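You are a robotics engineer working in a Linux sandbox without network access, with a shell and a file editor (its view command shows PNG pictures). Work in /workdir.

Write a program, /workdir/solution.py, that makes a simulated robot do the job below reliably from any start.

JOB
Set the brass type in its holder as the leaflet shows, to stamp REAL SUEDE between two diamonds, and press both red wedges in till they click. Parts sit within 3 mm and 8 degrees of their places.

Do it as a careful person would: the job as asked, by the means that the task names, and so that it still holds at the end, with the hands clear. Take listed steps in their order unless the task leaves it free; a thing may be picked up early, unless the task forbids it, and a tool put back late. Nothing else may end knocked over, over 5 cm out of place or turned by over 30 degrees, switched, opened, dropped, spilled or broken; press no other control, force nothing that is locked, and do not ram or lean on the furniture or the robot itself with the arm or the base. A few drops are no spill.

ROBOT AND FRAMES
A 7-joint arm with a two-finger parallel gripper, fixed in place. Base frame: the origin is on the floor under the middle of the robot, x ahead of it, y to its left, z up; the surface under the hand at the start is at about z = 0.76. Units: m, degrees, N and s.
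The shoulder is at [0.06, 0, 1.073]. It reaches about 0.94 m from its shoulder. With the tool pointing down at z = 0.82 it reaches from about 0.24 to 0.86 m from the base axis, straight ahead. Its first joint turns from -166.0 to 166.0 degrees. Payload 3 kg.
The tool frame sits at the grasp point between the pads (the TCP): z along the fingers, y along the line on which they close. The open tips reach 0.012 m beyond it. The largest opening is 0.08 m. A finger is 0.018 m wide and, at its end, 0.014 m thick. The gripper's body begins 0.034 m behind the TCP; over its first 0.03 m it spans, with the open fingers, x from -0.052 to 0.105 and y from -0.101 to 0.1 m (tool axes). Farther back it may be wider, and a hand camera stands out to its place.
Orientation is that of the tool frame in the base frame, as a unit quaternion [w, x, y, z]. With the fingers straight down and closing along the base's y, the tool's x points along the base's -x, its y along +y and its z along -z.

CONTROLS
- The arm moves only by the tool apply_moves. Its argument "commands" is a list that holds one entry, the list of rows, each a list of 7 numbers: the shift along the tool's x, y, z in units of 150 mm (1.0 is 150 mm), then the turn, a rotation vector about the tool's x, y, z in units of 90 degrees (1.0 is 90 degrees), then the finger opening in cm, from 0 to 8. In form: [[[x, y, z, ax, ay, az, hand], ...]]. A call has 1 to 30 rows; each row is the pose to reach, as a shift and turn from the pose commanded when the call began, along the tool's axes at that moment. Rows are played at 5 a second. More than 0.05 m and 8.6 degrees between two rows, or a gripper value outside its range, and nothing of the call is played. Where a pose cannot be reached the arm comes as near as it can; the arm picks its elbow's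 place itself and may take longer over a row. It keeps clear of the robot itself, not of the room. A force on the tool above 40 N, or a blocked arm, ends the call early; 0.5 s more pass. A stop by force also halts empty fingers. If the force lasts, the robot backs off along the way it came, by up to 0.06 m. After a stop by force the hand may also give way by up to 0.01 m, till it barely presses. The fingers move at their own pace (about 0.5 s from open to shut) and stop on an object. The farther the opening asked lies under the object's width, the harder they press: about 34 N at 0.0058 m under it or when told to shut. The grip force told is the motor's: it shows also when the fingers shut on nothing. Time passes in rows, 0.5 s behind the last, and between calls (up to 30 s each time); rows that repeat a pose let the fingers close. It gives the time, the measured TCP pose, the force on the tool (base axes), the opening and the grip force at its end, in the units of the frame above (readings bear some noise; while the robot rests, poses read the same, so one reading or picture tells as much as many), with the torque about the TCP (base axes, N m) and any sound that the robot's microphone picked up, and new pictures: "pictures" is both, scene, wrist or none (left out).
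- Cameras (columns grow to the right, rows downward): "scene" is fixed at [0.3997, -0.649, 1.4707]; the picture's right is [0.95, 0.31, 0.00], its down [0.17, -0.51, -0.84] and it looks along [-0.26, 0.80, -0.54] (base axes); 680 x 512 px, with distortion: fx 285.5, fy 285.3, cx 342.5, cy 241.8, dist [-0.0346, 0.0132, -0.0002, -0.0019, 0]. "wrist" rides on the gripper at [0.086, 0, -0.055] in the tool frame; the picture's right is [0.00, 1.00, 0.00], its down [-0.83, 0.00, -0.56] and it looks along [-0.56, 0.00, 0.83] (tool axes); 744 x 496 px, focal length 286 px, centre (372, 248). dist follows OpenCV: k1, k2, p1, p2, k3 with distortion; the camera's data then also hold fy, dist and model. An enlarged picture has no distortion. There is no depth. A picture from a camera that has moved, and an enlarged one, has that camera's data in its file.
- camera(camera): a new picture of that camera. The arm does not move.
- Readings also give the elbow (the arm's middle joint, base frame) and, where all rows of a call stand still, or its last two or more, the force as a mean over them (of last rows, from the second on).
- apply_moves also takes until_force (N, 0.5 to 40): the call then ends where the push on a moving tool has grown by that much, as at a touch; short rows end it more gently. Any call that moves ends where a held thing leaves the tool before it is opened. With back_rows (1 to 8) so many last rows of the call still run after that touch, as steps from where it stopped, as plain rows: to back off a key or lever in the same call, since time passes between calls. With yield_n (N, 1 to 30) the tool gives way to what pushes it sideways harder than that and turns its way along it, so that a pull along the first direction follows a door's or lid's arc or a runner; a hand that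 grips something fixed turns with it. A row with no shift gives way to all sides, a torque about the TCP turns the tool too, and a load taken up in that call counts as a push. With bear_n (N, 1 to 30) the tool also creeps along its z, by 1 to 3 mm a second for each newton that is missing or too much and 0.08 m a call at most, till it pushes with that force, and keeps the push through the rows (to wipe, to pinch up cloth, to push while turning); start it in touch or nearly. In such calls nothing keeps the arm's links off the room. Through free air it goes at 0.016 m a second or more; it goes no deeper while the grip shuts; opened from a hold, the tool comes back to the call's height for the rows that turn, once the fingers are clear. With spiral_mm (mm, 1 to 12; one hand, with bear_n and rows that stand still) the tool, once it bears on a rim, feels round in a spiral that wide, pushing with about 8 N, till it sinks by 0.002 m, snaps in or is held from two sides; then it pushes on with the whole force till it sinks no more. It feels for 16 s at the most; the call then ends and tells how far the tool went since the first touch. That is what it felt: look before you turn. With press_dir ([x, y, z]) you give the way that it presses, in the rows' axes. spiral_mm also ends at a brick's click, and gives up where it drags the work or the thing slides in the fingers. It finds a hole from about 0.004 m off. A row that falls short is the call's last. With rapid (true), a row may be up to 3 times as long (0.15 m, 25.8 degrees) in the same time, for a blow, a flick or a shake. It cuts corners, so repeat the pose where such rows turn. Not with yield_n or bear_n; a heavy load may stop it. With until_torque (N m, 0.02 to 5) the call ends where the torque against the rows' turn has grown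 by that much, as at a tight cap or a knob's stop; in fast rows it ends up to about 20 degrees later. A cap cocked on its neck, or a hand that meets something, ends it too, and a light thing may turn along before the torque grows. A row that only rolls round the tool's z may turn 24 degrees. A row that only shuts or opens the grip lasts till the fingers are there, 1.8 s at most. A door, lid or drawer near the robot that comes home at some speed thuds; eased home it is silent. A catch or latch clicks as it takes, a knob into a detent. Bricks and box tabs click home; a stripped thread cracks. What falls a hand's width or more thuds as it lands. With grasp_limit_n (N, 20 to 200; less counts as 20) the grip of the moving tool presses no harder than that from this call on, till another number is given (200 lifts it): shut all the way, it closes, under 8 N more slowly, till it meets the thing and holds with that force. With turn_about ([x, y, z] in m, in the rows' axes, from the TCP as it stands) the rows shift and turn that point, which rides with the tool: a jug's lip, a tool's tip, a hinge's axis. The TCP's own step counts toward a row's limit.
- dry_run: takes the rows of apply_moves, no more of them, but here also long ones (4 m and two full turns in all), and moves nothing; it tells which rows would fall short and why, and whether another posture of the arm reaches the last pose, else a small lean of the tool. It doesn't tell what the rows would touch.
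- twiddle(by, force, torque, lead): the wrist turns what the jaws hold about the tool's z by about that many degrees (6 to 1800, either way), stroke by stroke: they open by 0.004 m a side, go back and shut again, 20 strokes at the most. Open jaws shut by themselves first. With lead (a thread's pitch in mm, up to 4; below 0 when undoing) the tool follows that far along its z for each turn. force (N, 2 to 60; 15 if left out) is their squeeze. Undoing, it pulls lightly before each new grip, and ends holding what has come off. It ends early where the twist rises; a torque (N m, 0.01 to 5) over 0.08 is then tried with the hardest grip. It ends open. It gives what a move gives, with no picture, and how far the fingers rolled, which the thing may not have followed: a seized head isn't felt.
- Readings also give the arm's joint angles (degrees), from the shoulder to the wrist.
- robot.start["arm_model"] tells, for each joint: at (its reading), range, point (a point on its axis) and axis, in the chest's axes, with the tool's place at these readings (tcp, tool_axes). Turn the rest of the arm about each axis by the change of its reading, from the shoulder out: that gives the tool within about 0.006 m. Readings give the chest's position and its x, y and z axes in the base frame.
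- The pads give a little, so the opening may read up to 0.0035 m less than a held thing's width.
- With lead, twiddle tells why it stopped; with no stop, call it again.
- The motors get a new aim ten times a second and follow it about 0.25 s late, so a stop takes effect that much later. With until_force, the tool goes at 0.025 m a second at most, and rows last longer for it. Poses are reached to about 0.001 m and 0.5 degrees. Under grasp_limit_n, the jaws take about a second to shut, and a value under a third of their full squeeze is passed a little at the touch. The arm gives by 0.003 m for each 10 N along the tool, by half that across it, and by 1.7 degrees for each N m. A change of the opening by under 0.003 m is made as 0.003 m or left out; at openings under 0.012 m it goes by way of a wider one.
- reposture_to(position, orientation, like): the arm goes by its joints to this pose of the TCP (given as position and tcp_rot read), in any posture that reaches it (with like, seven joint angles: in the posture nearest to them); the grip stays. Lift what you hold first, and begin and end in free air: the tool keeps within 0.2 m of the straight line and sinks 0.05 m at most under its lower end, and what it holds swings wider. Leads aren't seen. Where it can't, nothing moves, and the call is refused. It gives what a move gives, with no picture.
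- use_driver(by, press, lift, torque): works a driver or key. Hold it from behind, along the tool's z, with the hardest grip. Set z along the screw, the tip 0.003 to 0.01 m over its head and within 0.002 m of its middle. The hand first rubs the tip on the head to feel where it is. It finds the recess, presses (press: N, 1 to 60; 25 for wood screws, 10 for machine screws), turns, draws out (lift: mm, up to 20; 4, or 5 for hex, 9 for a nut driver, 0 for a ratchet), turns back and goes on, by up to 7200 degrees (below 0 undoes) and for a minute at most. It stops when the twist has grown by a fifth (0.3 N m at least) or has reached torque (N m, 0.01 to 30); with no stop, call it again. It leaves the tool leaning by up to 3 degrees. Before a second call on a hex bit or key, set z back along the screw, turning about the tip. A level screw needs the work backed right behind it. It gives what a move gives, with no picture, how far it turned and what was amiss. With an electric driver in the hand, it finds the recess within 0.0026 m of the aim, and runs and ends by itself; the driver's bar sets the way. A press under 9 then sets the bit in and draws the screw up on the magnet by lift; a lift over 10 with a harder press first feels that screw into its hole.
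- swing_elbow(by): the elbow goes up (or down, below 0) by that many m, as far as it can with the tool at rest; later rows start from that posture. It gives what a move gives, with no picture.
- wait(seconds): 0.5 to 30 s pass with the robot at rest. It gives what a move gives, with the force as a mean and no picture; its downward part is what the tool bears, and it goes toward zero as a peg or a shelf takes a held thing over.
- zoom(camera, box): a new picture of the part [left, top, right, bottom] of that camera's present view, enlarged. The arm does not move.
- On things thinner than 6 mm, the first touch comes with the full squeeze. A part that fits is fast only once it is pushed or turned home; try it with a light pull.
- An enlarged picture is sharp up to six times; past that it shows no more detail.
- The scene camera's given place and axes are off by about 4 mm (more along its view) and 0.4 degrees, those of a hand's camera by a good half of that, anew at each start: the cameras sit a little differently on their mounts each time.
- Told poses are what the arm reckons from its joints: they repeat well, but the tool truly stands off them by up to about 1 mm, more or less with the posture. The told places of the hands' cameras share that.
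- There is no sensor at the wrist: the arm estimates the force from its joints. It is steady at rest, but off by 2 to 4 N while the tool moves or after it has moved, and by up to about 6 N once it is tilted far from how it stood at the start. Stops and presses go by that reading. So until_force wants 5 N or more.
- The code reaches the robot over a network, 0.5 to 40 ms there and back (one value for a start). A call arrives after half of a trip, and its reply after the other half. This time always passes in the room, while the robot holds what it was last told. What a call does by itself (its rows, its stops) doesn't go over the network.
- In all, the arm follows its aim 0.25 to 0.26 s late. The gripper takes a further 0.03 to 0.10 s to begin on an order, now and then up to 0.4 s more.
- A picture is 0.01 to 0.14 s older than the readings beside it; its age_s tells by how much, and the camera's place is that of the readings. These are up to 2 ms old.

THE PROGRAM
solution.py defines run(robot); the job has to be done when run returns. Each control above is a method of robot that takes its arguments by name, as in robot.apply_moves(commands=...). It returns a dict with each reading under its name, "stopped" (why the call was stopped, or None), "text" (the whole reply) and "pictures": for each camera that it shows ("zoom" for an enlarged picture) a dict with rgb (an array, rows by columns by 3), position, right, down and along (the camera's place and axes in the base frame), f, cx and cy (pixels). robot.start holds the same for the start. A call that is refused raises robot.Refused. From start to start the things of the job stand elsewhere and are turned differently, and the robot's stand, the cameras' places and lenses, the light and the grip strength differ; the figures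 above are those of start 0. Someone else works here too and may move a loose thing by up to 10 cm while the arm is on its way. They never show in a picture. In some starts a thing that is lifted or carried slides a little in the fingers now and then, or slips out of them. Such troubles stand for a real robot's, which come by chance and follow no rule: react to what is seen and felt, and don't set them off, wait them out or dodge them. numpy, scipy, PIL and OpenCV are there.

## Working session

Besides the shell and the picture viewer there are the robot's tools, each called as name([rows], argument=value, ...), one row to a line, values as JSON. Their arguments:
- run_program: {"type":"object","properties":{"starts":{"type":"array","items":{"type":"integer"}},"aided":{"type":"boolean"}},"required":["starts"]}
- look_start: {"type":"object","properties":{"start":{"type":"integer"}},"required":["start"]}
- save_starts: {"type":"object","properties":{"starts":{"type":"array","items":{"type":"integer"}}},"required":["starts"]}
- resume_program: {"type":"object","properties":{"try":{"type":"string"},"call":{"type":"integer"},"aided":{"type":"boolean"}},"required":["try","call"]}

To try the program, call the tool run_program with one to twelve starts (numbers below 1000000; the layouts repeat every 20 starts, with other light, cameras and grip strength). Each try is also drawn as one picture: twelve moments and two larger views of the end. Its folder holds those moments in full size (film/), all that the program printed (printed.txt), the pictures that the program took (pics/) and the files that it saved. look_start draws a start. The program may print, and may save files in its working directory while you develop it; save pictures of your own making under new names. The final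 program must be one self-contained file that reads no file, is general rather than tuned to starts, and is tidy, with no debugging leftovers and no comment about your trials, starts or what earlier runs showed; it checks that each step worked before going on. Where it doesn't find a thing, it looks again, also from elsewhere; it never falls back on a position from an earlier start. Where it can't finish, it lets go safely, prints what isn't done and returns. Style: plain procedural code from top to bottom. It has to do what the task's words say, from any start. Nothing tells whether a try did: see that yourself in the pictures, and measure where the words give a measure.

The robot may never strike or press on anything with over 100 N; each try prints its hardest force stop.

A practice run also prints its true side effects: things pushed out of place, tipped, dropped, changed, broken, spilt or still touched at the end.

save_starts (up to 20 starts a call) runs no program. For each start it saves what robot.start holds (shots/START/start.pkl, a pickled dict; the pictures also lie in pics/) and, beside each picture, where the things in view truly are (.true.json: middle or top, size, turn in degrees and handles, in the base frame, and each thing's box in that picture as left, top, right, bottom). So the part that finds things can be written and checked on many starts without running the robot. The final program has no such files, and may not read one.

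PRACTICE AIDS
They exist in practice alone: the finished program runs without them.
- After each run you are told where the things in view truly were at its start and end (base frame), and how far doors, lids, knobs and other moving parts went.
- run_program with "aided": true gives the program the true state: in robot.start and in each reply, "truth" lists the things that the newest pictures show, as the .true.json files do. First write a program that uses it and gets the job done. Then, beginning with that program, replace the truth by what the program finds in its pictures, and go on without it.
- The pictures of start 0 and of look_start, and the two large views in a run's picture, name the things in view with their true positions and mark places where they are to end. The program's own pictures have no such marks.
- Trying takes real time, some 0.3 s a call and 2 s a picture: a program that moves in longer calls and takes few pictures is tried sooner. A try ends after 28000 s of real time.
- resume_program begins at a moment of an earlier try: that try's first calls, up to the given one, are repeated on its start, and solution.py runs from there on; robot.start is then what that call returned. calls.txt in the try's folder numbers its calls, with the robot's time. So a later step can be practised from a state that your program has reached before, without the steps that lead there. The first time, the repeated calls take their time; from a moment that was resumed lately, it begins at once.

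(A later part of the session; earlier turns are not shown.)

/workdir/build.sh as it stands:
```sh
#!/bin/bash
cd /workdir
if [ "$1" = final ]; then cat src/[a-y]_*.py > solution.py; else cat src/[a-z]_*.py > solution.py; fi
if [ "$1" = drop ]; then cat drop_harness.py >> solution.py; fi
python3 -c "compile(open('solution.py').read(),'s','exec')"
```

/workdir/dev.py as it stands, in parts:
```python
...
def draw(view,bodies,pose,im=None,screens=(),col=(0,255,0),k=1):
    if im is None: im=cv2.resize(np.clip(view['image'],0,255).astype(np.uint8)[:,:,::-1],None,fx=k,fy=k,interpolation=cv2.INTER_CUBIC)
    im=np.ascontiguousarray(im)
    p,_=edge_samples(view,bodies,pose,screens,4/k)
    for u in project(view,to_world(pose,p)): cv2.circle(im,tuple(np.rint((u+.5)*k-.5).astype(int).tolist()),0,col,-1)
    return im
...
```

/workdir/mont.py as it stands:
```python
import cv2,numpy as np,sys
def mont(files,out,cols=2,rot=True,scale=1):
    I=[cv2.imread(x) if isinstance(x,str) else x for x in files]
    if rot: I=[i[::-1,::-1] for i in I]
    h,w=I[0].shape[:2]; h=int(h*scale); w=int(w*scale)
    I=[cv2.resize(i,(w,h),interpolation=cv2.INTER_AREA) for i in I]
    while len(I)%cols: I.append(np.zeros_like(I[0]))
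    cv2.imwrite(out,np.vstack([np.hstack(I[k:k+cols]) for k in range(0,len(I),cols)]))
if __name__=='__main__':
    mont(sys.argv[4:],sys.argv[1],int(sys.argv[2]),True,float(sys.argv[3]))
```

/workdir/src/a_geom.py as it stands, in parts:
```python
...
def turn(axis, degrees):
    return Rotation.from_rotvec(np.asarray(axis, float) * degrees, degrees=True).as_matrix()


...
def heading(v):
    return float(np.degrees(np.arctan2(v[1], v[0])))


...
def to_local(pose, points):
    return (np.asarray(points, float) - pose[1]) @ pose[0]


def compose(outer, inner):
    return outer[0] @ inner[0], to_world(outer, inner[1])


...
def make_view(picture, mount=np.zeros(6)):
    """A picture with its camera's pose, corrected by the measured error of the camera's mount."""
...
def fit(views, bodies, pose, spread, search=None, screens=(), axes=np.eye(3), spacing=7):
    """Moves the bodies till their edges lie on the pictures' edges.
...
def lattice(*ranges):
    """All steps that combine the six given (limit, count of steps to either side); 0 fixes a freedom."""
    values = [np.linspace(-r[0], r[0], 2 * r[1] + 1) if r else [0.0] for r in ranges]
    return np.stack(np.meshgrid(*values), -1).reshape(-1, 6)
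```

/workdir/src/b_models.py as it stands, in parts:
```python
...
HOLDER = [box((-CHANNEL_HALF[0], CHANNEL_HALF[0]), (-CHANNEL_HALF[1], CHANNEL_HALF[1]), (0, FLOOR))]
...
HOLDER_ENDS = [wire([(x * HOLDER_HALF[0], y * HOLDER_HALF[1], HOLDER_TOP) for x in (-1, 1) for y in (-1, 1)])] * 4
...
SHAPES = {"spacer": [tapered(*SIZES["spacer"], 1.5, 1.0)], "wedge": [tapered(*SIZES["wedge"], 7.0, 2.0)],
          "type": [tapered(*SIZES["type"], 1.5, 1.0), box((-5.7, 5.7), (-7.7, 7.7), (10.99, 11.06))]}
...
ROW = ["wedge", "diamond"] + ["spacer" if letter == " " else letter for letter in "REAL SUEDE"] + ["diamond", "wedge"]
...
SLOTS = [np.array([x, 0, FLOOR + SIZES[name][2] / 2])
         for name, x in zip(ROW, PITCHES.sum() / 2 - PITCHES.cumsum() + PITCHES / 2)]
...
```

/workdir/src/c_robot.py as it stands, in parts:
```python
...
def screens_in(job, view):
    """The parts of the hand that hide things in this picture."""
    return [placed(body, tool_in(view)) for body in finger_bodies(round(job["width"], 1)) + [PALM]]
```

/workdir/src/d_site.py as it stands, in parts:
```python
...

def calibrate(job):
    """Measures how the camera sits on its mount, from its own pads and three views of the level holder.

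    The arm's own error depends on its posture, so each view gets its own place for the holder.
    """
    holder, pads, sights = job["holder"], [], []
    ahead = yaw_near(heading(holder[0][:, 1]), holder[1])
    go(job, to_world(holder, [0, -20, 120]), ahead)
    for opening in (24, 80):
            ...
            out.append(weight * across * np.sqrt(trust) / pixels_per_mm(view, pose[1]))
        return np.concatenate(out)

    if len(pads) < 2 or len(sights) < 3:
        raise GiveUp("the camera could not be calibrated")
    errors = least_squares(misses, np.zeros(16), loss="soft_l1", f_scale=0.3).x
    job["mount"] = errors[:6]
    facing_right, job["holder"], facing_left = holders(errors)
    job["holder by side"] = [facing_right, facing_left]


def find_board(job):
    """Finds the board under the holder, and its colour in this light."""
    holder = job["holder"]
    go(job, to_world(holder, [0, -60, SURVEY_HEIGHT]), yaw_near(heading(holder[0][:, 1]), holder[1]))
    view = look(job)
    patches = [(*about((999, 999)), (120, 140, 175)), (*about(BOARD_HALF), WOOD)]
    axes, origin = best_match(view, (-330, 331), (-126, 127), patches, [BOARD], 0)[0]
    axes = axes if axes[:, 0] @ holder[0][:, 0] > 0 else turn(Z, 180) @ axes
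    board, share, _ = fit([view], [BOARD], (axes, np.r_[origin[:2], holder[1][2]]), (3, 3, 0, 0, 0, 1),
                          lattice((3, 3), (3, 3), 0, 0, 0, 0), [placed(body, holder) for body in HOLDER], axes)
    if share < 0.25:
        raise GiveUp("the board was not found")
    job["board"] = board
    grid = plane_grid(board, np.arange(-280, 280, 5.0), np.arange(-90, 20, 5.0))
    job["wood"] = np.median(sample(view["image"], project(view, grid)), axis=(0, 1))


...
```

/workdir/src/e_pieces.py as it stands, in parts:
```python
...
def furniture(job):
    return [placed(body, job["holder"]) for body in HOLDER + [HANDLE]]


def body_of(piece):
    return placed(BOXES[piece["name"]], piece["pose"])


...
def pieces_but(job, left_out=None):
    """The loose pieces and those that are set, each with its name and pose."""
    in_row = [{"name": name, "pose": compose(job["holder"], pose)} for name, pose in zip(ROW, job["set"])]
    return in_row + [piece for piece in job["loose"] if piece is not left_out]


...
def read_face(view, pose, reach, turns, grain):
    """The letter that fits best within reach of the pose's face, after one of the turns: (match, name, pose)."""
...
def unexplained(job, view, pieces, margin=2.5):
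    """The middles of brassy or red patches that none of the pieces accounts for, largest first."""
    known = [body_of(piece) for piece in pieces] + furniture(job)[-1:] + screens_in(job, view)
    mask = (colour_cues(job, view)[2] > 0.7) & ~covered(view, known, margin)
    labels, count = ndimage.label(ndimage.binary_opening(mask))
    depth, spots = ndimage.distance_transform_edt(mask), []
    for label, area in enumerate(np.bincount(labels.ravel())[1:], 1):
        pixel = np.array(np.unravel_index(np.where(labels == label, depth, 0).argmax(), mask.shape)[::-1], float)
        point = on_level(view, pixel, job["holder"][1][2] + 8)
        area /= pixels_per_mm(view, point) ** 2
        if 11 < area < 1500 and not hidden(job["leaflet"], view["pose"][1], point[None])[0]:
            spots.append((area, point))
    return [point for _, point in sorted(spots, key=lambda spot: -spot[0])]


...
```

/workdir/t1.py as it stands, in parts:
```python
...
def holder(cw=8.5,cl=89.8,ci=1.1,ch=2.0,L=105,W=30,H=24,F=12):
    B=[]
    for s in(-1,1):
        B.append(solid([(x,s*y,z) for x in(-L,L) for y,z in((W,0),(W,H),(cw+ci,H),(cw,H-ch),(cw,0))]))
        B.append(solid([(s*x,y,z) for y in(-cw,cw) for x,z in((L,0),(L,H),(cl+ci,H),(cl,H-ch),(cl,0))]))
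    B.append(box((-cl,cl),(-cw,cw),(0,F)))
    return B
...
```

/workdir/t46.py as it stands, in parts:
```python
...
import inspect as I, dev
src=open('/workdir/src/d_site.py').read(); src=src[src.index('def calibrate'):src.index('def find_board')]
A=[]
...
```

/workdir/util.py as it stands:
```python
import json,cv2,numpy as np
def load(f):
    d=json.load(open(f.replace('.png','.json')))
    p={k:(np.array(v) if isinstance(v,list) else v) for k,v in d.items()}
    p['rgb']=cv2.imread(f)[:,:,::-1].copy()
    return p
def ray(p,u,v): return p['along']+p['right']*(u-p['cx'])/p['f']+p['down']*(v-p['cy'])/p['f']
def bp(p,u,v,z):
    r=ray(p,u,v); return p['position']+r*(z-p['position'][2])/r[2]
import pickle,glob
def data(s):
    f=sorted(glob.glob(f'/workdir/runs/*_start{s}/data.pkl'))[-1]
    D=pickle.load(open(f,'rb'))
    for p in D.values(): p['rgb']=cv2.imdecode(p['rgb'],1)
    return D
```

```bash
cd /workdir && sed -i 's/    labels, count = ndimage.label(ndimage.binary_opening(mask))/    labels = ndimage.label(ndimage.binary_opening(mask))[0]/' src/e_pieces.py && ./build.sh final && cp solution.py final_v1.py && grep -n "ndimage.label" solution.py && tail -5 solution.py && md5sum solution.py
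```

```text
956:    labels = ndimage.label(ndimage.binary_opening(mask))[0]
        if not faults:
            print("Done: the row is set and both wedges have clicked.")
    except (GiveUp, robot.Refused) as trouble:
        print("Not done: %s. Still to set: %s." % (trouble, ", ".join(ROW[len(job["set"]):]) or "nothing"))
        withdraw(job)
36d2d3c833ad6c3449e95578bf0c226a  solution.py
```

run_program(starts=[123,124,125,126,127,128,129,130,131,132,133,134])

```text
start 123: the program ran to its end; ended at 635 s after 551 calls; force stops 0; side effects: none; picture: runs/032_start123/film.png
truly, at the start (base frame, m): diamond type middle [0.18, 0.629, 0.781], turned -85.0 degrees; letter r type middle [0.36, 0.264, 0.781], turned -45.0 degrees; letter e type middle [0.098, 0.55, 0.781], turned 56.0 degrees; letter a type middle [0.085, 0.651, 0.781], turned -55.0 degrees; letter l type middle [0.204, 0.607, 0.781], turned -45.0 degrees; blank spacer middle [0.323, 0.221, 0.768], turned 136.0 degrees; letter s type middle [0.407, 0.31, 0.781], turned -45.0 degrees; letter u type middle [0.127, 0.59, 0.781], turned -45.0 degrees; letter e type middle [0.096, 0.621, 0.781], turned -45.0 degrees; letter d type middle [0.33, 0.294, 0.781], turned -45.0 degrees; letter e type middle [0.453, 0.357, 0.781], turned -45.0 degrees; diamond type middle [0.423, 0.387, 0.781], turned -45.0 degrees; red locking wedge middle [0.157, 0.56, 0.779], turned -45.0 degrees; red locking wedge middle [0.467, 0.25, 0.779], turned -45.0 degrees; letter p type middle [0.376, 0.341, 0.781], turned -45.0 degrees; letter f type middle [0.437, 0.28, 0.781], turned -45.0 degrees
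truly, at the end (base frame, m): diamond type middle [0.244, 0.522, 0.795], turned 135.0 degrees; letter r type middle [0.33, 0.437, 0.795], turned -45.0 degrees; letter e type middle [0.253, 0.514, 0.795], turned -45.0 degrees; letter a type middle [0.313, 0.454, 0.795], turned -45.0 degrees; letter l type middle [0.304, 0.462, 0.795], turned -45.0 degrees; blank spacer middle [0.296, 0.471, 0.792], turned 135.0 degrees; letter s type middle [0.287, 0.479, 0.795], turned -45.0 degrees; letter u type middle [0.279, 0.488, 0.795], turned -45.0 degrees; letter e type middle [0.27, 0.496, 0.795], turned -45.0 degrees; letter d type middle [0.262, 0.505, 0.795], turned -45.0 degrees; letter e type middle [0.321, 0.445, 0.795], turned -45.0 degrees; diamond type middle [0.339, 0.428, 0.795], turned 135.0 degrees; red locking wedge middle [0.349, 0.418, 0.793], turned -135.0 degrees; red locking wedge middle [0.234, 0.533, 0.793], turned 135.0 degrees; type holder middle [0.262, 0.446, 0.781], turned -45.0 degrees; type board middle [0.267, 0.45, 0.764], turned -45.0 degrees
Not done: piece 4 from the right (E) does not sit well.

start 124: the program ran to its end; ended at 527 s after 437 calls; force stops 0; side effects: none; picture: runs/032_start124/film.png
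truly, at the start (base frame, m): diamond type middle [0.304, 0.704, 0.781], turned -174.0 degrees; letter r type middle [0.511, 0.346, 0.781], turned -62.0 degrees; letter e type middle [0.221, 0.615, 0.781], turned -45.0 degrees; letter l type middle [0.35, 0.657, 0.781], turned -147.0 degrees; blank spacer middle [0.682, 0.342, 0.766], turned -44.0 degrees; letter s type middle [0.548, 0.381, 0.781], turned -45.0 degrees; letter u type middle [0.268, 0.661, 0.781], turned -45.0 degrees; letter e type middle [0.237, 0.692, 0.781], turned -45.0 degrees; letter d type middle [0.471, 0.365, 0.781], turned -45.0 degrees; letter e type middle [0.586, 0.437, 0.781], turned 67.0 degrees; diamond type middle [0.564, 0.458, 0.781], turned -45.0 degrees; red locking wedge middle [0.298, 0.631, 0.779], turned -45.0 degrees; red locking wedge middle [0.609, 0.321, 0.779], turned -45.0 degrees; letter p type middle [0.517, 0.412, 0.781], turned -45.0 degrees; letter o type middle [0.562, 0.274, 0.781], turned -45.0 degrees; letter f type middle [0.578, 0.351, 0.781], turned -45.0 degrees
truly, at the end (base frame, m): diamond type middle [0.386, 0.593, 0.795], turned 135.0 degrees; letter r type middle [0.471, 0.508, 0.795], turned -45.0 degrees; letter e type middle [0.462, 0.516, 0.795], turned -45.0 degrees; letter a type middle [0.454, 0.525, 0.795], turned -45.0 degrees; letter l type middle [0.445, 0.533, 0.795], turned -45.0 degrees; blank spacer middle [0.437, 0.542, 0.792], turned 135.0 degrees; letter s type middle [0.429, 0.551, 0.795], turned -45.0 degrees; letter u type middle [0.42, 0.559, 0.795], turned -45.0 degrees; letter e type middle [0.411, 0.567, 0.795], turned -45.0 degrees; letter d type middle [0.403, 0.576, 0.795], turned -45.0 degrees; letter e type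 middle [0.394, 0.584, 0.795], turned -45.0 degrees; diamond type middle [0.48, 0.499, 0.795], turned 135.0 degrees; red locking wedge middle [0.49, 0.489, 0.793], turned -136.0 degrees; red locking wedge middle [0.375, 0.604, 0.793], turned 135.0 degrees; type holder middle [0.404, 0.517, 0.781], turned -45.0 degrees; type board middle [0.408, 0.521, 0.764], turned -45.0 degrees
Done: the row is set and both wedges have clicked.

start 125: the program ran to its end; ended at 630 s after 550 calls; force stops 0; side effects: none; picture: runs/032_start125/film.png
truly, at the start (base frame, m): diamond type middle [0.315, 0.566, 0.781], turned -45.0 degrees; letter r type middle [0.508, 0.184, 0.781], turned 53.0 degrees; letter e type middle [0.221, 0.473, 0.781], turned -45.0 degrees; letter a type middle [0.17, 0.614, 0.766], turned -47.0 degrees; letter l type middle [0.345, 0.536, 0.781], turned -45.0 degrees; blank spacer middle [0.667, 0.255, 0.778], turned -11.0 degrees; letter s type middle [0.548, 0.24, 0.781], turned -45.0 degrees; letter u type middle [0.268, 0.52, 0.781], turned -45.0 degrees; letter e type middle [0.238, 0.55, 0.781], turned -45.0 degrees; letter d type middle [0.484, 0.227, 0.781], turned 145.0 degrees; letter e type middle [0.587, 0.269, 0.781], turned 143.0 degrees; diamond type middle [0.564, 0.317, 0.781], turned -45.0 degrees; red locking wedge middle [0.298, 0.489, 0.779], turned -45.0 degrees; red locking wedge middle [0.609, 0.179, 0.779], turned -45.0 degrees; type holder middle [0.404, 0.375, 0.781], turned -45.0 degrees; type board middle [0.408, 0.38, 0.764], turned -45.0 degrees
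truly, at the end (base frame, m): diamond type middle [0.385, 0.452, 0.795], turned -45.0 degrees; letter r type middle [0.472, 0.366, 0.795], turned -45.0 degrees; letter e type middle [0.412, 0.426, 0.795], turned -45.0 degrees; letter a type middle [0.455, 0.383, 0.795], turned -45.0 degrees; letter l type middle [0.446, 0.392, 0.795], turned -45.0 degrees; blank spacer middle [0.437, 0.4, 0.792], turned -45.0 degrees; letter s type middle [0.429, 0.409, 0.795], turned -45.0 degrees; letter u type middle [0.42, 0.418, 0.795], turned -45.0 degrees; letter e type middle [0.395, 0.443, 0.795], turned -45.0 degrees; letter d type middle [0.403, 0.435, 0.795], turned -45.0 degrees; letter e type middle [0.463, 0.375, 0.795], turned -45.0 degrees; diamond type middle [0.48, 0.358, 0.795], turned 135.0 degrees; red locking wedge middle [0.49, 0.347, 0.793], turned -135.0 degrees; red locking wedge middle [0.376, 0.462, 0.793], turned -45.0 degrees; type holder middle [0.404, 0.376, 0.781], turned -45.0 degrees; type board middle [0.408, 0.38, 0.764], turned -45.0 degrees
Done: the row is set and both wedges have clicked.

start 126: the program ran to its end; ended at 573 s after 503 calls; force stops 0; side effects: none; picture: runs/032_start126/film.png
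truly, at the start (base frame, m): diamond type middle [0.244, 0.708, 0.781], turned -45.0 degrees; letter r type middle [0.415, 0.333, 0.781], turned 108.0 degrees; letter e type middle [0.15, 0.615, 0.781], turned -45.0 degrees; letter a type middle [0.136, 0.722, 0.781], turned -45.0 degrees; letter l type middle [0.274, 0.678, 0.781], turned -45.0 degrees; blank spacer middle [0.419, 0.609, 0.766], turned 162.0 degrees; letter s type middle [0.477, 0.381, 0.781], turned -45.0 degrees; letter u type middle [0.197, 0.661, 0.781], turned -45.0 degrees; letter e type middle [0.167, 0.692, 0.781], turned -45.0 degrees; letter d type middle [0.4, 0.365, 0.781], turned -45.0 degrees; letter e type middle [0.524, 0.428, 0.781], turned -45.0 degrees; diamond type middle [0.509, 0.467, 0.781], turned 46.0 degrees; red locking wedge middle [0.227, 0.631, 0.779], turned -45.0 degrees; red locking wedge middle [0.538, 0.321, 0.779], turned -45.0 degrees; type holder middle [0.333, 0.517, 0.781], turned -45.0 degrees; letter b type middle [0.181, 0.584, 0.781], turned -45.0 degrees
truly, at the end (base frame, m): diamond type middle [0.315, 0.592, 0.795], turned -45.0 degrees; letter r type middle [0.401, 0.507, 0.795], turned -45.0 degrees; letter e type middle [0.341, 0.567, 0.795], turned -45.0 degrees; letter a type middle [0.384, 0.524, 0.795], turned -45.0 degrees; letter l type middle [0.376, 0.533, 0.795], turned -45.0 degrees; blank spacer middle [0.367, 0.541, 0.792], turned 135.0 degrees; letter s type middle [0.358, 0.55, 0.795], turned -47.0 degrees; letter u type middle [0.349, 0.558, 0.795], turned -45.0 degrees; letter e type middle [0.324, 0.584, 0.795], turned -45.0 degrees; letter d type middle [0.332, 0.575, 0.795], turned -45.0 degrees; letter e type middle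 [0.392, 0.516, 0.795], turned -45.0 degrees; diamond type middle [0.409, 0.499, 0.795], turned 135.0 degrees; red locking wedge middle [0.419, 0.489, 0.793], turned -135.0 degrees; red locking wedge middle [0.305, 0.603, 0.793], turned 135.0 degrees; type holder middle [0.333, 0.517, 0.781], turned -45.0 degrees; type board middle [0.337, 0.521, 0.764], turned -45.0 degrees
Done: the row is set and both wedges have clicked.

start 127: the program ran to its end; ended at 579 s after 503 calls; force stops 0; side effects: none; picture: runs/032_start127/film.png
truly, at the start (base frame, m): diamond type middle [0.279, 0.602, 0.781], turned -45.0 degrees; letter r type middle [0.466, 0.228, 0.781], turned -45.0 degrees; letter e type middle [0.186, 0.508, 0.781], turned -45.0 degrees; letter a type middle [0.174, 0.625, 0.781], turned -157.0 degrees; letter l type middle [0.31, 0.591, 0.781], turned -90.0 degrees; blank spacer middle [0.385, 0.245, 0.769], turned -141.0 degrees; letter s type middle [0.513, 0.275, 0.781], turned -45.0 degrees; letter u type middle [0.233, 0.555, 0.781], turned -45.0 degrees; letter e type middle [0.202, 0.585, 0.781], turned -45.0 degrees; letter d type middle [0.436, 0.259, 0.781], turned -45.0 degrees; letter e type middle [0.559, 0.322, 0.781], turned -45.0 degrees; diamond type middle [0.529, 0.352, 0.781], turned -45.0 degrees; red locking wedge middle [0.263, 0.525, 0.779], turned -45.0 degrees; red locking wedge middle [0.583, 0.203, 0.777], turned 79.0 degrees; letter p type middle [0.482, 0.305, 0.781], turned -45.0 degrees; letter f type middle [0.543, 0.245, 0.781], turned -45.0 degrees
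truly, at the end (base frame, m): diamond type middle [0.351, 0.487, 0.795], turned -45.0 degrees; letter r type middle [0.437, 0.401, 0.795], turned -45.0 degrees; letter e type middle [0.359, 0.479, 0.795], turned -45.0 degrees; letter a type middle [0.42, 0.418, 0.795], turned -45.0 degrees; letter l type middle [0.411, 0.426, 0.795], turned -45.0 degrees; blank spacer middle [0.402, 0.435, 0.792], turned 135.0 degrees; letter s type middle [0.393, 0.444, 0.795], turned -45.0 degrees; letter u type middle [0.385, 0.453, 0.795], turned -45.0 degrees; letter e type middle [0.428, 0.41, 0.795], turned -45.0 degrees; letter d type middle [0.367, 0.47, 0.795], turned -45.0 degrees; letter e type middle [0.376, 0.462, 0.795], turned -45.0 degrees; diamond type middle [0.445, 0.393, 0.795], turned 135.0 degrees; red locking wedge middle [0.455, 0.383, 0.793], turned 135.0 degrees; red locking wedge middle [0.34, 0.497, 0.793], turned -45.0 degrees; type holder middle [0.369, 0.411, 0.781], turned -45.0 degrees; type board middle [0.373, 0.415, 0.764], turned -45.0 degrees
Done: the row is set and both wedges have clicked.

start 128: the program ran to its end; ended at 596 s after 522 calls; force stops 0; side effects: none; picture: runs/032_start128/film.png
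truly, at the start (base frame, m): diamond type middle [0.289, 0.607, 0.781], turned 89.0 degrees; letter r type middle [0.486, 0.227, 0.781], turned -62.0 degrees; letter e type middle [0.186, 0.508, 0.781], turned -45.0 degrees; letter a type middle [0.172, 0.616, 0.781], turned -45.0 degrees; letter l type middle [0.31, 0.571, 0.781], turned -45.0 degrees; blank spacer middle [0.444, 0.517, 0.766], turned -55.0 degrees; letter s type middle [0.513, 0.275, 0.781], turned -45.0 degrees; letter u type middle [0.233, 0.555, 0.781], turned -45.0 degrees; letter e type middle [0.202, 0.585, 0.781], turned -45.0 degrees; letter d type middle [0.455, 0.25, 0.781], turned 62.0 degrees; letter e type middle [0.559, 0.322, 0.781], turned -45.0 degrees; diamond type middle [0.529, 0.352, 0.781], turned -45.0 degrees; red locking wedge middle [0.263, 0.525, 0.779], turned -45.0 degrees; red locking wedge middle [0.57, 0.232, 0.777], turned -58.0 degrees; letter b type middle [0.216, 0.478, 0.781], turned -45.0 degrees
truly, at the end (base frame, m): diamond type middle [0.351, 0.487, 0.795], turned -45.0 degrees; letter r type middle [0.436, 0.401, 0.795], turned -45.0 degrees; letter e type middle [0.377, 0.461, 0.795], turned -45.0 degrees; letter a type middle [0.419, 0.418, 0.795], turned -46.0 degrees; letter l type middle [0.411, 0.427, 0.795], turned -46.0 degrees; blank spacer middle [0.402, 0.435, 0.792], turned -45.0 degrees; letter s type middle [0.393, 0.444, 0.795], turned -45.0 degrees; letter u type middle [0.385, 0.453, 0.795], turned -45.0 degrees; letter e type middle [0.428, 0.409, 0.795], turned -45.0 degrees; letter d type middle [0.367, 0.47, 0.795], turned -45.0 degrees; letter e type middle [0.359, 0.478, 0.795], turned -45.0 degrees; diamond type middle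 [0.445, 0.393, 0.795], turned 135.0 degrees; red locking wedge middle [0.455, 0.383, 0.793], turned -135.0 degrees; red locking wedge middle [0.34, 0.497, 0.793], turned -45.0 degrees; type holder middle [0.368, 0.411, 0.781], turned -45.0 degrees; type board middle [0.373, 0.415, 0.764], turned -45.0 degrees
Done: the row is set and both wedges have clicked.

start 129: the program ran to its end; ended at 565 s after 491 calls; force stops 0; side effects: none; picture: runs/032_start129/film.png
truly, at the start (base frame, m): diamond type middle [0.283, 0.758, 0.781], turned 5.0 degrees; letter r type middle [0.466, 0.37, 0.781], turned -45.0 degrees; letter e type middle [0.186, 0.65, 0.781], turned -45.0 degrees; letter a type middle [0.147, 0.808, 0.768], turned 40.0 degrees; letter l type middle [0.318, 0.71, 0.781], turned 75.0 degrees; blank spacer middle [0.319, 0.43, 0.768], turned 113.0 degrees; letter s type middle [0.512, 0.417, 0.781], turned -45.0 degrees; letter u type middle [0.232, 0.697, 0.781], turned -45.0 degrees; letter e type middle [0.202, 0.727, 0.781], turned -45.0 degrees; letter d type middle [0.435, 0.4, 0.781], turned -45.0 degrees; letter e type middle [0.559, 0.463, 0.781], turned -45.0 degrees; diamond type middle [0.529, 0.494, 0.781], turned -45.0 degrees; red locking wedge middle [0.263, 0.666, 0.779], turned -45.0 degrees; red locking wedge middle [0.573, 0.356, 0.779], turned -45.0 degrees; letter o type middle [0.527, 0.309, 0.781], turned -45.0 degrees; letter f type middle [0.543, 0.386, 0.781], turned -45.0 degrees
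truly, at the end (base frame, m): diamond type middle [0.35, 0.629, 0.795], turned -45.0 degrees; letter r type middle [0.436, 0.543, 0.795], turned -45.0 degrees; letter e type middle [0.358, 0.62, 0.795], turned -45.0 degrees; letter a type middle [0.419, 0.56, 0.795], turned -45.0 degrees; letter l type middle [0.41, 0.568, 0.795], turned -45.0 degrees; blank spacer middle [0.402, 0.577, 0.792], turned -45.0 degrees; letter s type middle [0.393, 0.585, 0.795], turned -45.0 degrees; letter u type middle [0.385, 0.594, 0.795], turned -45.0 degrees; letter e type middle [0.375, 0.603, 0.795], turned -45.0 degrees; letter d type middle [0.367, 0.611, 0.795], turned -45.0 degrees; letter e type middle [0.427, 0.551, 0.795], turned -45.0 degrees; diamond type middle [0.445, 0.534, 0.795], turned 135.0 degrees; red locking wedge middle [0.455, 0.524, 0.793], turned -135.0 degrees; red locking wedge middle [0.34, 0.639, 0.793], turned 135.0 degrees; type holder middle [0.368, 0.552, 0.781], turned -45.0 degrees; type board middle [0.372, 0.557, 0.764], turned -45.0 degrees
Done: the row is set and both wedges have clicked.

start 130: the program ran to its end; ended at 504 s after 438 calls; force stops 0; side effects: none; picture: runs/032_start130/film.png
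truly, at the start (base frame, m): diamond type middle [0.385, 0.708, 0.781], turned -45.0 degrees; letter r type middle [0.572, 0.335, 0.781], turned -45.0 degrees; letter e type middle [0.292, 0.615, 0.781], turned -45.0 degrees; letter a type middle [0.296, 0.732, 0.781], turned 159.0 degrees; letter l type middle [0.416, 0.678, 0.781], turned -45.0 degrees; blank spacer middle [0.609, 0.315, 0.778], turned -29.0 degrees; letter s type middle [0.627, 0.4, 0.781], turned 38.0 degrees; letter u type middle [0.338, 0.661, 0.781], turned -45.0 degrees; letter e type middle [0.308, 0.692, 0.781], turned -45.0 degrees; letter d type middle [0.541, 0.365, 0.781], turned -45.0 degrees; letter e type middle [0.665, 0.428, 0.781], turned -45.0 degrees; diamond type middle [0.635, 0.458, 0.781], turned -45.0 degrees; red locking wedge middle [0.369, 0.631, 0.779], turned -45.0 degrees; red locking wedge middle [0.677, 0.339, 0.777], turned -20.0 degrees; letter p type middle [0.588, 0.412, 0.781], turned -45.0 degrees; type board middle [0.479, 0.521, 0.764], turned -45.0 degrees
truly, at the end (base frame, m): diamond type middle [0.456, 0.594, 0.795], turned -45.0 degrees; letter r type middle [0.542, 0.508, 0.795], turned -45.0 degrees; letter e type middle [0.482, 0.568, 0.795], turned -45.0 degrees; letter a type middle [0.525, 0.524, 0.795], turned -45.0 degrees; letter l type middle [0.517, 0.533, 0.795], turned -45.0 degrees; blank spacer middle [0.508, 0.541, 0.792], turned 135.0 degrees; letter s type middle [0.499, 0.55, 0.795], turned -45.0 degrees; letter u type middle [0.491, 0.559, 0.795], turned -45.0 degrees; letter e type middle [0.534, 0.516, 0.795], turned -45.0 degrees; letter d type middle [0.473, 0.576, 0.795], turned -45.0 degrees; letter e type middle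 [0.465, 0.585, 0.795], turned -45.0 degrees; diamond type middle [0.551, 0.499, 0.795], turned 135.0 degrees; red locking wedge middle [0.561, 0.489, 0.793], turned -135.0 degrees; red locking wedge middle [0.446, 0.604, 0.793], turned 135.0 degrees; type holder middle [0.474, 0.517, 0.781], turned -45.0 degrees; type board middle [0.479, 0.521, 0.764], turned -45.0 degrees
Done: the row is set and both wedges have clicked.

start 131: the program ran to its end; ended at 722 s after 634 calls; force stops 0; side effects: none; picture: runs/032_start131/film.png
truly, at the start (base frame, m): diamond type middle [0.244, 0.708, 0.781], turned -45.0 degrees; letter r type middle [0.43, 0.335, 0.781], turned -45.0 degrees; letter e type middle [0.165, 0.615, 0.781], turned -53.0 degrees; letter a type middle [0.136, 0.722, 0.781], turned -45.0 degrees; letter l type middle [0.274, 0.678, 0.781], turned -45.0 degrees; blank spacer middle [0.537, 0.493, 0.766], turned 40.0 degrees; letter s type middle [0.477, 0.381, 0.781], turned -45.0 degrees; letter u type middle [0.197, 0.661, 0.781], turned -45.0 degrees; letter e type middle [0.167, 0.692, 0.781], turned -45.0 degrees; letter d type middle [0.4, 0.365, 0.781], turned -45.0 degrees; letter e type middle [0.508, 0.418, 0.781], turned -98.0 degrees; diamond type middle [0.493, 0.458, 0.781], turned -45.0 degrees; red locking wedge middle [0.227, 0.631, 0.779], turned -45.0 degrees; red locking wedge middle [0.561, 0.32, 0.777], turned -17.0 degrees; letter b type middle [0.181, 0.584, 0.781], turned -45.0 degrees
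truly, at the end (base frame, m): diamond type middle [0.316, 0.592, 0.795], turned -45.0 degrees; letter r type middle [0.401, 0.507, 0.795], turned -45.0 degrees; letter e type middle [0.325, 0.584, 0.795], turned -45.0 degrees; letter a type middle [0.384, 0.524, 0.795], turned -45.0 degrees; letter l type middle [0.375, 0.532, 0.795], turned -45.0 degrees; blank spacer middle [0.367, 0.541, 0.792], turned -45.0 degrees; letter s type middle [0.358, 0.549, 0.795], turned -45.0 degrees; letter u type middle [0.35, 0.558, 0.795], turned -45.0 degrees; letter e type middle [0.341, 0.566, 0.795], turned -45.0 degrees; letter d type middle [0.333, 0.575, 0.795], turned -45.0 degrees; letter e type middle [0.392, 0.516, 0.795], turned -45.0 degrees; diamond type middle [0.409, 0.499, 0.795], turned 135.0 degrees; red locking wedge middle [0.419, 0.489, 0.793], turned 45.0 degrees; red locking wedge middle [0.305, 0.604, 0.793], turned 135.0 degrees; type holder middle [0.333, 0.517, 0.781], turned -45.0 degrees; type board middle [0.337, 0.521, 0.764], turned -45.0 degrees
Done: the row is set and both wedges have clicked.

start 132: the program ran to its end; ended at 497 s after 448 calls; force stops 0; side effects: none; picture: runs/032_start132/film.png
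truly, at the start (base frame, m): diamond type middle [0.279, 0.531, 0.781], turned -45.0 degrees; letter r type middle [0.466, 0.158, 0.781], turned -45.0 degrees; letter e type middle [0.186, 0.438, 0.781], turned -45.0 degrees; letter a type middle [0.153, 0.557, 0.781], turned -78.0 degrees; letter l type middle [0.31, 0.501, 0.781], turned -45.0 degrees; blank spacer middle [0.546, 0.221, 0.778], turned 26.0 degrees; letter s type middle [0.513, 0.204, 0.781], turned -45.0 degrees; letter u type middle [0.233, 0.484, 0.781], turned -45.0 degrees; letter e type middle [0.22, 0.511, 0.781], turned 87.0 degrees; letter d type middle [0.436, 0.188, 0.781], turned -45.0 degrees; letter e type middle [0.559, 0.251, 0.781], turned -45.0 degrees; diamond type middle [0.529, 0.281, 0.781], turned -45.0 degrees; red locking wedge middle [0.263, 0.454, 0.779], turned -45.0 degrees; red locking wedge middle [0.573, 0.144, 0.779], turned -45.0 degrees; type holder middle [0.368, 0.34, 0.781], turned -45.0 degrees; letter b type middle [0.216, 0.407, 0.781], turned -45.0 degrees
truly, at the end (base frame, m): diamond type middle [0.351, 0.416, 0.795], turned 135.0 degrees; letter r type middle [0.436, 0.33, 0.795], turned -45.0 degrees; letter e type middle [0.428, 0.339, 0.795], turned -45.0 degrees; letter a type middle [0.419, 0.347, 0.795], turned -45.0 degrees; letter l type middle [0.411, 0.356, 0.795], turned -45.0 degrees; blank spacer middle [0.402, 0.364, 0.792], turned -45.0 degrees; letter s type middle [0.394, 0.373, 0.795], turned -45.0 degrees; letter u type middle [0.385, 0.382, 0.795], turned -45.0 degrees; letter e type middle [0.359, 0.408, 0.795], turned -45.0 degrees; letter d type middle [0.368, 0.399, 0.795], turned -45.0 degrees; letter e type middle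 [0.377, 0.39, 0.795], turned -45.0 degrees; diamond type middle [0.445, 0.322, 0.795], turned 135.0 degrees; red locking wedge middle [0.455, 0.312, 0.793], turned -135.0 degrees; red locking wedge middle [0.34, 0.427, 0.793], turned -45.0 degrees; type holder middle [0.368, 0.34, 0.781], turned -45.0 degrees; type board middle [0.373, 0.344, 0.764], turned -45.0 degrees
Done: the row is set and both wedges have clicked.

start 133: the program ran to its end; ended at 650 s after 592 calls; force stops 0; side effects: none; picture: runs/032_start133/film.png
truly, at the start (base frame, m): diamond type middle [0.244, 0.637, 0.781], turned -45.0 degrees; letter r type middle [0.431, 0.264, 0.781], turned -45.0 degrees; letter e type middle [0.15, 0.544, 0.781], turned -45.0 degrees; letter a type middle [0.136, 0.651, 0.781], turned -45.0 degrees; letter l type middle [0.274, 0.607, 0.781], turned -45.0 degrees; blank spacer middle [0.583, 0.295, 0.778], turned -50.0 degrees; letter s type middle [0.477, 0.311, 0.781], turned -45.0 degrees; letter u type middle [0.197, 0.591, 0.781], turned -45.0 degrees; letter e type middle [0.167, 0.621, 0.781], turned -45.0 degrees; letter d type middle [0.415, 0.302, 0.781], turned 162.0 degrees; letter e type middle [0.524, 0.357, 0.781], turned -45.0 degrees; diamond type middle [0.493, 0.388, 0.781], turned -45.0 degrees; red locking wedge middle [0.227, 0.56, 0.779], turned -45.0 degrees; red locking wedge middle [0.538, 0.25, 0.779], turned -45.0 degrees; letter b type middle [0.181, 0.513, 0.781], turned -45.0 degrees; type holder middle [0.333, 0.446, 0.781], turned -45.0 degrees
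truly, at the end (base frame, m): diamond type middle [0.315, 0.523, 0.795], turned -45.0 degrees; letter r type middle [0.401, 0.436, 0.795], turned -45.0 degrees; letter e type middle [0.342, 0.496, 0.795], turned -45.0 degrees; letter a type middle [0.384, 0.454, 0.795], turned -45.0 degrees; letter l type middle [0.376, 0.462, 0.795], turned -45.0 degrees; blank spacer middle [0.367, 0.47, 0.792], turned 135.0 degrees; letter s type middle [0.359, 0.479, 0.795], turned -45.0 degrees; letter u type middle [0.35, 0.487, 0.795], turned -45.0 degrees; letter e type middle [0.324, 0.514, 0.795], turned -45.0 degrees; letter d type middle [0.332, 0.505, 0.795], turned -45.0 degrees; letter e type middle [0.393, 0.445, 0.795], turned -45.0 degrees; diamond type middle [0.41, 0.428, 0.795], turned 135.0 degrees; red locking wedge middle [0.419, 0.418, 0.793], turned -135.0 degrees; red locking wedge middle [0.305, 0.533, 0.793], turned 135.0 degrees; type holder middle [0.333, 0.446, 0.781], turned -45.0 degrees; type board middle [0.337, 0.451, 0.764], turned -45.0 degrees
Done: the row is set and both wedges have clicked.

start 134: the program ran to its end; ended at 555 s after 471 calls; force stops 0; side effects: none; picture: runs/032_start134/film.png
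truly, at the start (base frame, m): diamond type middle [0.222, 0.634, 0.781], turned 91.0 degrees; letter r type middle [0.431, 0.264, 0.781], turned -45.0 degrees; letter e type middle [0.15, 0.544, 0.781], turned -45.0 degrees; letter a type middle [0.136, 0.651, 0.781], turned -45.0 degrees; letter l type middle [0.274, 0.607, 0.781], turned -45.0 degrees; blank spacer middle [0.636, 0.315, 0.769], turned 175.0 degrees; letter s type middle [0.477, 0.311, 0.781], turned -45.0 degrees; letter u type middle [0.197, 0.591, 0.781], turned -45.0 degrees; letter e type middle [0.167, 0.621, 0.781], turned -45.0 degrees; letter d type middle [0.4, 0.294, 0.781], turned -45.0 degrees; letter e type middle [0.524, 0.357, 0.781], turned -45.0 degrees; diamond type middle [0.493, 0.388, 0.781], turned -45.0 degrees; red locking wedge middle [0.227, 0.56, 0.779], turned -45.0 degrees; red locking wedge middle [0.538, 0.25, 0.779], turned -45.0 degrees; letter b type middle [0.181, 0.513, 0.781], turned -45.0 degrees
truly, at the end (base frame, m): diamond type middle [0.315, 0.522, 0.795], turned -45.0 degrees; letter r type middle [0.401, 0.437, 0.795], turned -45.0 degrees; letter e type middle [0.341, 0.497, 0.795], turned -45.0 degrees; letter a type middle [0.384, 0.454, 0.795], turned -45.0 degrees; letter l type middle [0.375, 0.462, 0.795], turned -45.0 degrees; blank spacer middle [0.367, 0.471, 0.792], turned 135.0 degrees; letter s type middle [0.358, 0.479, 0.795], turned -45.0 degrees; letter u type middle [0.349, 0.488, 0.795], turned -45.0 degrees; letter e type middle [0.324, 0.514, 0.795], turned -45.0 degrees; letter d type middle [0.332, 0.505, 0.795], turned -45.0 degrees; letter e type middle [0.392, 0.445, 0.795], turned -45.0 degrees; diamond type middle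 [0.409, 0.428, 0.795], turned 135.0 degrees; red locking wedge middle [0.419, 0.418, 0.793], turned 45.0 degrees; red locking wedge middle [0.305, 0.533, 0.793], turned 135.0 degrees; type holder middle [0.333, 0.446, 0.781], turned -45.0 degrees; type board middle [0.337, 0.451, 0.764], turned -45.0 degrees
Done: the row is set and both wedges have clicked.
```

```bash
cd /workdir; ls runs/032_start123/pics/*.png | sort -t/ -k4 -n | tail -5; tail -5 runs/032_start123/calls.txt | cut -c1-150; head -3 runs/032_start123/calls.txt | cut -c1-200; python3 - <<'E'
import glob,os,cv2
F=sorted(glob.glob('/workdir/runs/032_start123/pics/*.png'),key=lambda f:int(os.path.basename(f).split('_')[0]))
cv2.imwrite('/workdir/pics/m.png',cv2.imread(F[-3])); print(open(F[-3].replace('.png','.json')).read()[:400])
E
```

```text
runs/032_start123/pics/595_zoom.png
runs/032_start123/pics/597_zoom.png
runs/032_start123/pics/598_zoom.png
runs/032_start123/pics/599_zoom.png
runs/032_start123/pics/600_zoom.png
547 634.9 s apply_moves
548 634.9 s zoom
549 635.0 s zoom
550 635.2 s zoom
551 635.4 s zoom
1 1.2 s apply_moves
2 2.9 s apply_moves
3 2.9 s camera
{"position": [0.2054, 0.3897, 0.9635], "right": [-0.7074, 0.7069, 0.0], "down": [0.5833, 0.5838, 0.5648], "along": [0.3992, 0.3995, -0.8252], "f": 1718.1, "cx": 863.4, "cy": 178.4, "age_s": 0.107}
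```

View /workdir/pics/m.png

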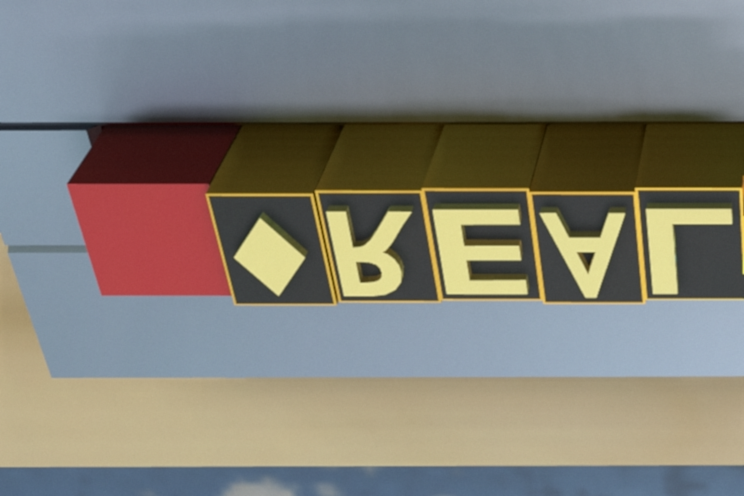

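```bash
cd /workdir && cat > t47.py <<'E'
from dev import *
import dev,os
F=[f for f in sorted(glob.glob('/workdir/runs/032_start123/pics/*.png'),key=lambda f:int(os.path.basename(f).split('_')[0])) if 'scene' not in f and not os.path.basename(f).startswith('000_')]
R=turn(Z,-45); H=(R,np.r_[262,446,769.]+R@[0,41,0])
k1=[k for k,f in enumerate(F[:12]) if load(f)['f']>600][:1]; print([(k,round(load(f)['f']),round(load(f)['position'][2],3)) for k,f in enumerate(F[:9])])
k=[k for k,f in enumerate(F[:12]) if load(f)['position'][2]<1.0][0]
src=open('/workdir/src/d_site.py').read(); src=src[src.index('def calibrate'):src.index('def find_board')]
G=dict(vars(dev)); job={'holder':H,'tool':H}; nxt=[k]
def sf(job,o,*a): job['width']=float(o)
def lk(job,*a): nxt[0]+=1; return make_view(load(F[nxt[0]-1]))
G.update(go=lambda *a,**k:None,set_fingers=sf,look=lk); exec(src,G); G['calibrate'](job); print(job['mount'],job['holder'][1])
job.update(width=0.,loose=[],held=None,set=[(np.eye(3),s) for s in SLOTS])
v,z=[make_view(load(f),job['mount']) for f in F[-4:-2]]
for start in [job['holder']]+job['holder by side']:
    job['holder']=start
    screens = screens_in(job, v) + [body_of(piece) for piece in pieces_but(job)]
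    pose, share, _ = fit([v], HOLDER + HOLDER_ENDS, start, (2, 2, 2, 0, 0, 0.5),lattice((3, 6), (3, 6), (2, 4), 0, 0, (1, 2)), screens, start[0])
    job['holder']=holder=pose; print('holder',round(share,2),to_local(H,pose[1]),heading(pose[0][:,0]))
    for index in range(1,5):
        name=ROW[index]
        screens = furniture(job) + screens_in(job, z) + [body_of(piece) for k, piece in enumerate(pieces_but(job)) if k != index]
        p0=compose(holder, (np.eye(3), SLOTS[index]))
        pose, share, _ = fit([z], SHAPES[name], p0,(2, 0.5, 0.1, 0, 0, 1), lattice((3.5, 12), (1.5, 5), (0.8, 1), 0, 0, 0), screens, holder[0], 4)
        r=read_face(z,p0,3.5,(0,180),0.2)
        print('  ',name,round(share,2),to_local(holder,pose[1])-SLOTS[index], '%.2f %s'%read_face(z,pose,0.6,(0,180),0.2)[:2],'| %.2f %s'%r[:2],to_local(holder,r[2][1])-SLOTS[index])
E
python3 t47.py
```

```text
[(0, 286, np.float64(1.244)), (1, 992, np.float64(1.154)), (2, 1033, np.float64(0.946)), (3, 539, np.float64(0.946)), (4, 409, np.float64(0.946)), (5, 467, np.float64(0.946)), (6, 416, np.float64(0.946)), (7, 286, np.float64(1.154)), (8, 286, np.float64(1.153))]
[ 0.16  1.26  1.58 -0.01  0.1   0.12] [291.32 474.47 769.  ]
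holder 0.7 [0.16 0.37 1.41] -45.01918563431641
   diamond 0.79 [-0.85 -2.07 -0.19] 0.99 diamond | 0.99 diamond [-0.8 -2.2 -0. ]
   R 0.79 [-0.88 -2.44 -0.25] 0.99 R | 0.99 R [-1.  -2.6  0. ]
   E 0.4 [-0.57 -0.77 -0.03] 0.29 L | 0.99 E [-0.6 -2.8  0. ]
   A 0.67 [-0.06 -2.28 -0.12] 0.99 A | 0.99 A [-0.2 -2.4  0. ]
holder 0.7 [0.16 0.38 1.41] -45.02867157119989
   diamond 0.79 [-0.85 -2.07 -0.19] 0.99 diamond | 0.99 diamond [-0.8 -2.2  0. ]
   R 0.79 [-0.88 -2.44 -0.25] 0.99 R | 0.99 R [-1.  -2.6  0. ]
   E 0.4 [-0.57 -0.78 -0.03] 0.29 L | 0.99 E [-0.6 -2.8  0. ]
   A 0.67 [-0.06 -2.29 -0.12] 0.99 A | 0.99 A [-0.2 -2.4  0. ]
holder 0.71 [0.16 0.31 1.4 ] -45.025475537255204
   diamond 0.78 [-0.85 -2.   -0.19] 0.99 diamond | 0.99 diamond [-0.8 -2.2  0. ]
   R 0.79 [-0.88 -2.37 -0.25] 0.99 R | 0.99 R [-1.  -2.6 -0. ]
   E 0.4 [-0.57 -0.71 -0.03] 0.29 L | 0.99 E [-0.6 -2.8 -0. ]
   A 0.67 [-0.06 -2.22 -0.12] 0.99 A | 0.98 A [-0.2 -2.2 -0. ]
```

```bash
cd /workdir && cat >> t47.py <<'E'
print('---')
for f in F[-4:]:
    p=load(f); w=make_view(p,job['mount'])
    screens = screens_in(job, w) + [body_of(piece) for piece in pieces_but(job)]
    pose, share, _ = fit([w], HOLDER + HOLDER_ENDS, H, (2, 2, 2, 0, 0, 0.5),lattice((3, 6), (3, 6), (2, 4), 0, 0, (1, 2)), screens, H[0])
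    print(p['position'],p['along'],p['age_s'],round(share,2),to_local(H,pose[1]))
for dz in (-1,0,0.7,1.4):
    pose, share, _ = fit([v], HOLDER + HOLDER_ENDS, (H[0],H[1]+dz*Z), (2, 2, .01, 0, 0, 0.5),lattice((3, 6), (4, 16), 0, 0, 0, (1, 2)), screens_in(job, v) + [body_of(piece) for piece in pieces_but(job)], H[0])
    print(dz,round(share,2),to_local(H,pose[1]))
a=draw(v,HOLDER,holder,None,[body_of(piece) for piece in pieces_but(job)],(0,0,255),k=1.5)[130:480]
b=draw(z,HOLDER,holder,None,[body_of(piece) for piece in pieces_but(job)],(0,0,255),k=1.5)[120:600]
cv2.imwrite('pics/m.png',np.vstack([a,b]))
E
python3 t47.py | sed -n '/---/,$p'; sed -n '540,548p' runs/032_start123/calls.txt
```

```text
---
[0.21 0.39 0.96] [ 0.4   0.4  -0.82] 0.134 0.71 [0.16 0.31 1.4 ]
[0.21 0.39 0.96] [ 0.4   0.4  -0.83] 0.107 0.76 [ 0.03 -0.9  -0.43]
[0.21 0.39 0.96] [ 0.4   0.4  -0.83] 0.12 0.88 [ 0.   -0.62  0.52]
[0.21 0.39 0.96] [ 0.4   0.4  -0.83] 0.12 0.69 [ 1.46 -2.1   1.56]
-1 0.38 [-1.26  1.75 -1.  ]
0 0.47 [-0.66  1.28  0.  ]
0.7 0.53 [-0.01  0.81  0.72]
1.4 0.71 [0.16 0.31 1.4 ]
540 628.6 s apply_moves
541 628.6 s zoom
542 630.8 s apply_moves
543 630.8 s zoom
544 630.9 s zoom
545 631.0 s zoom
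546 631.2 s zoom
547 634.9 s apply_moves
548 634.9 s zoom
```

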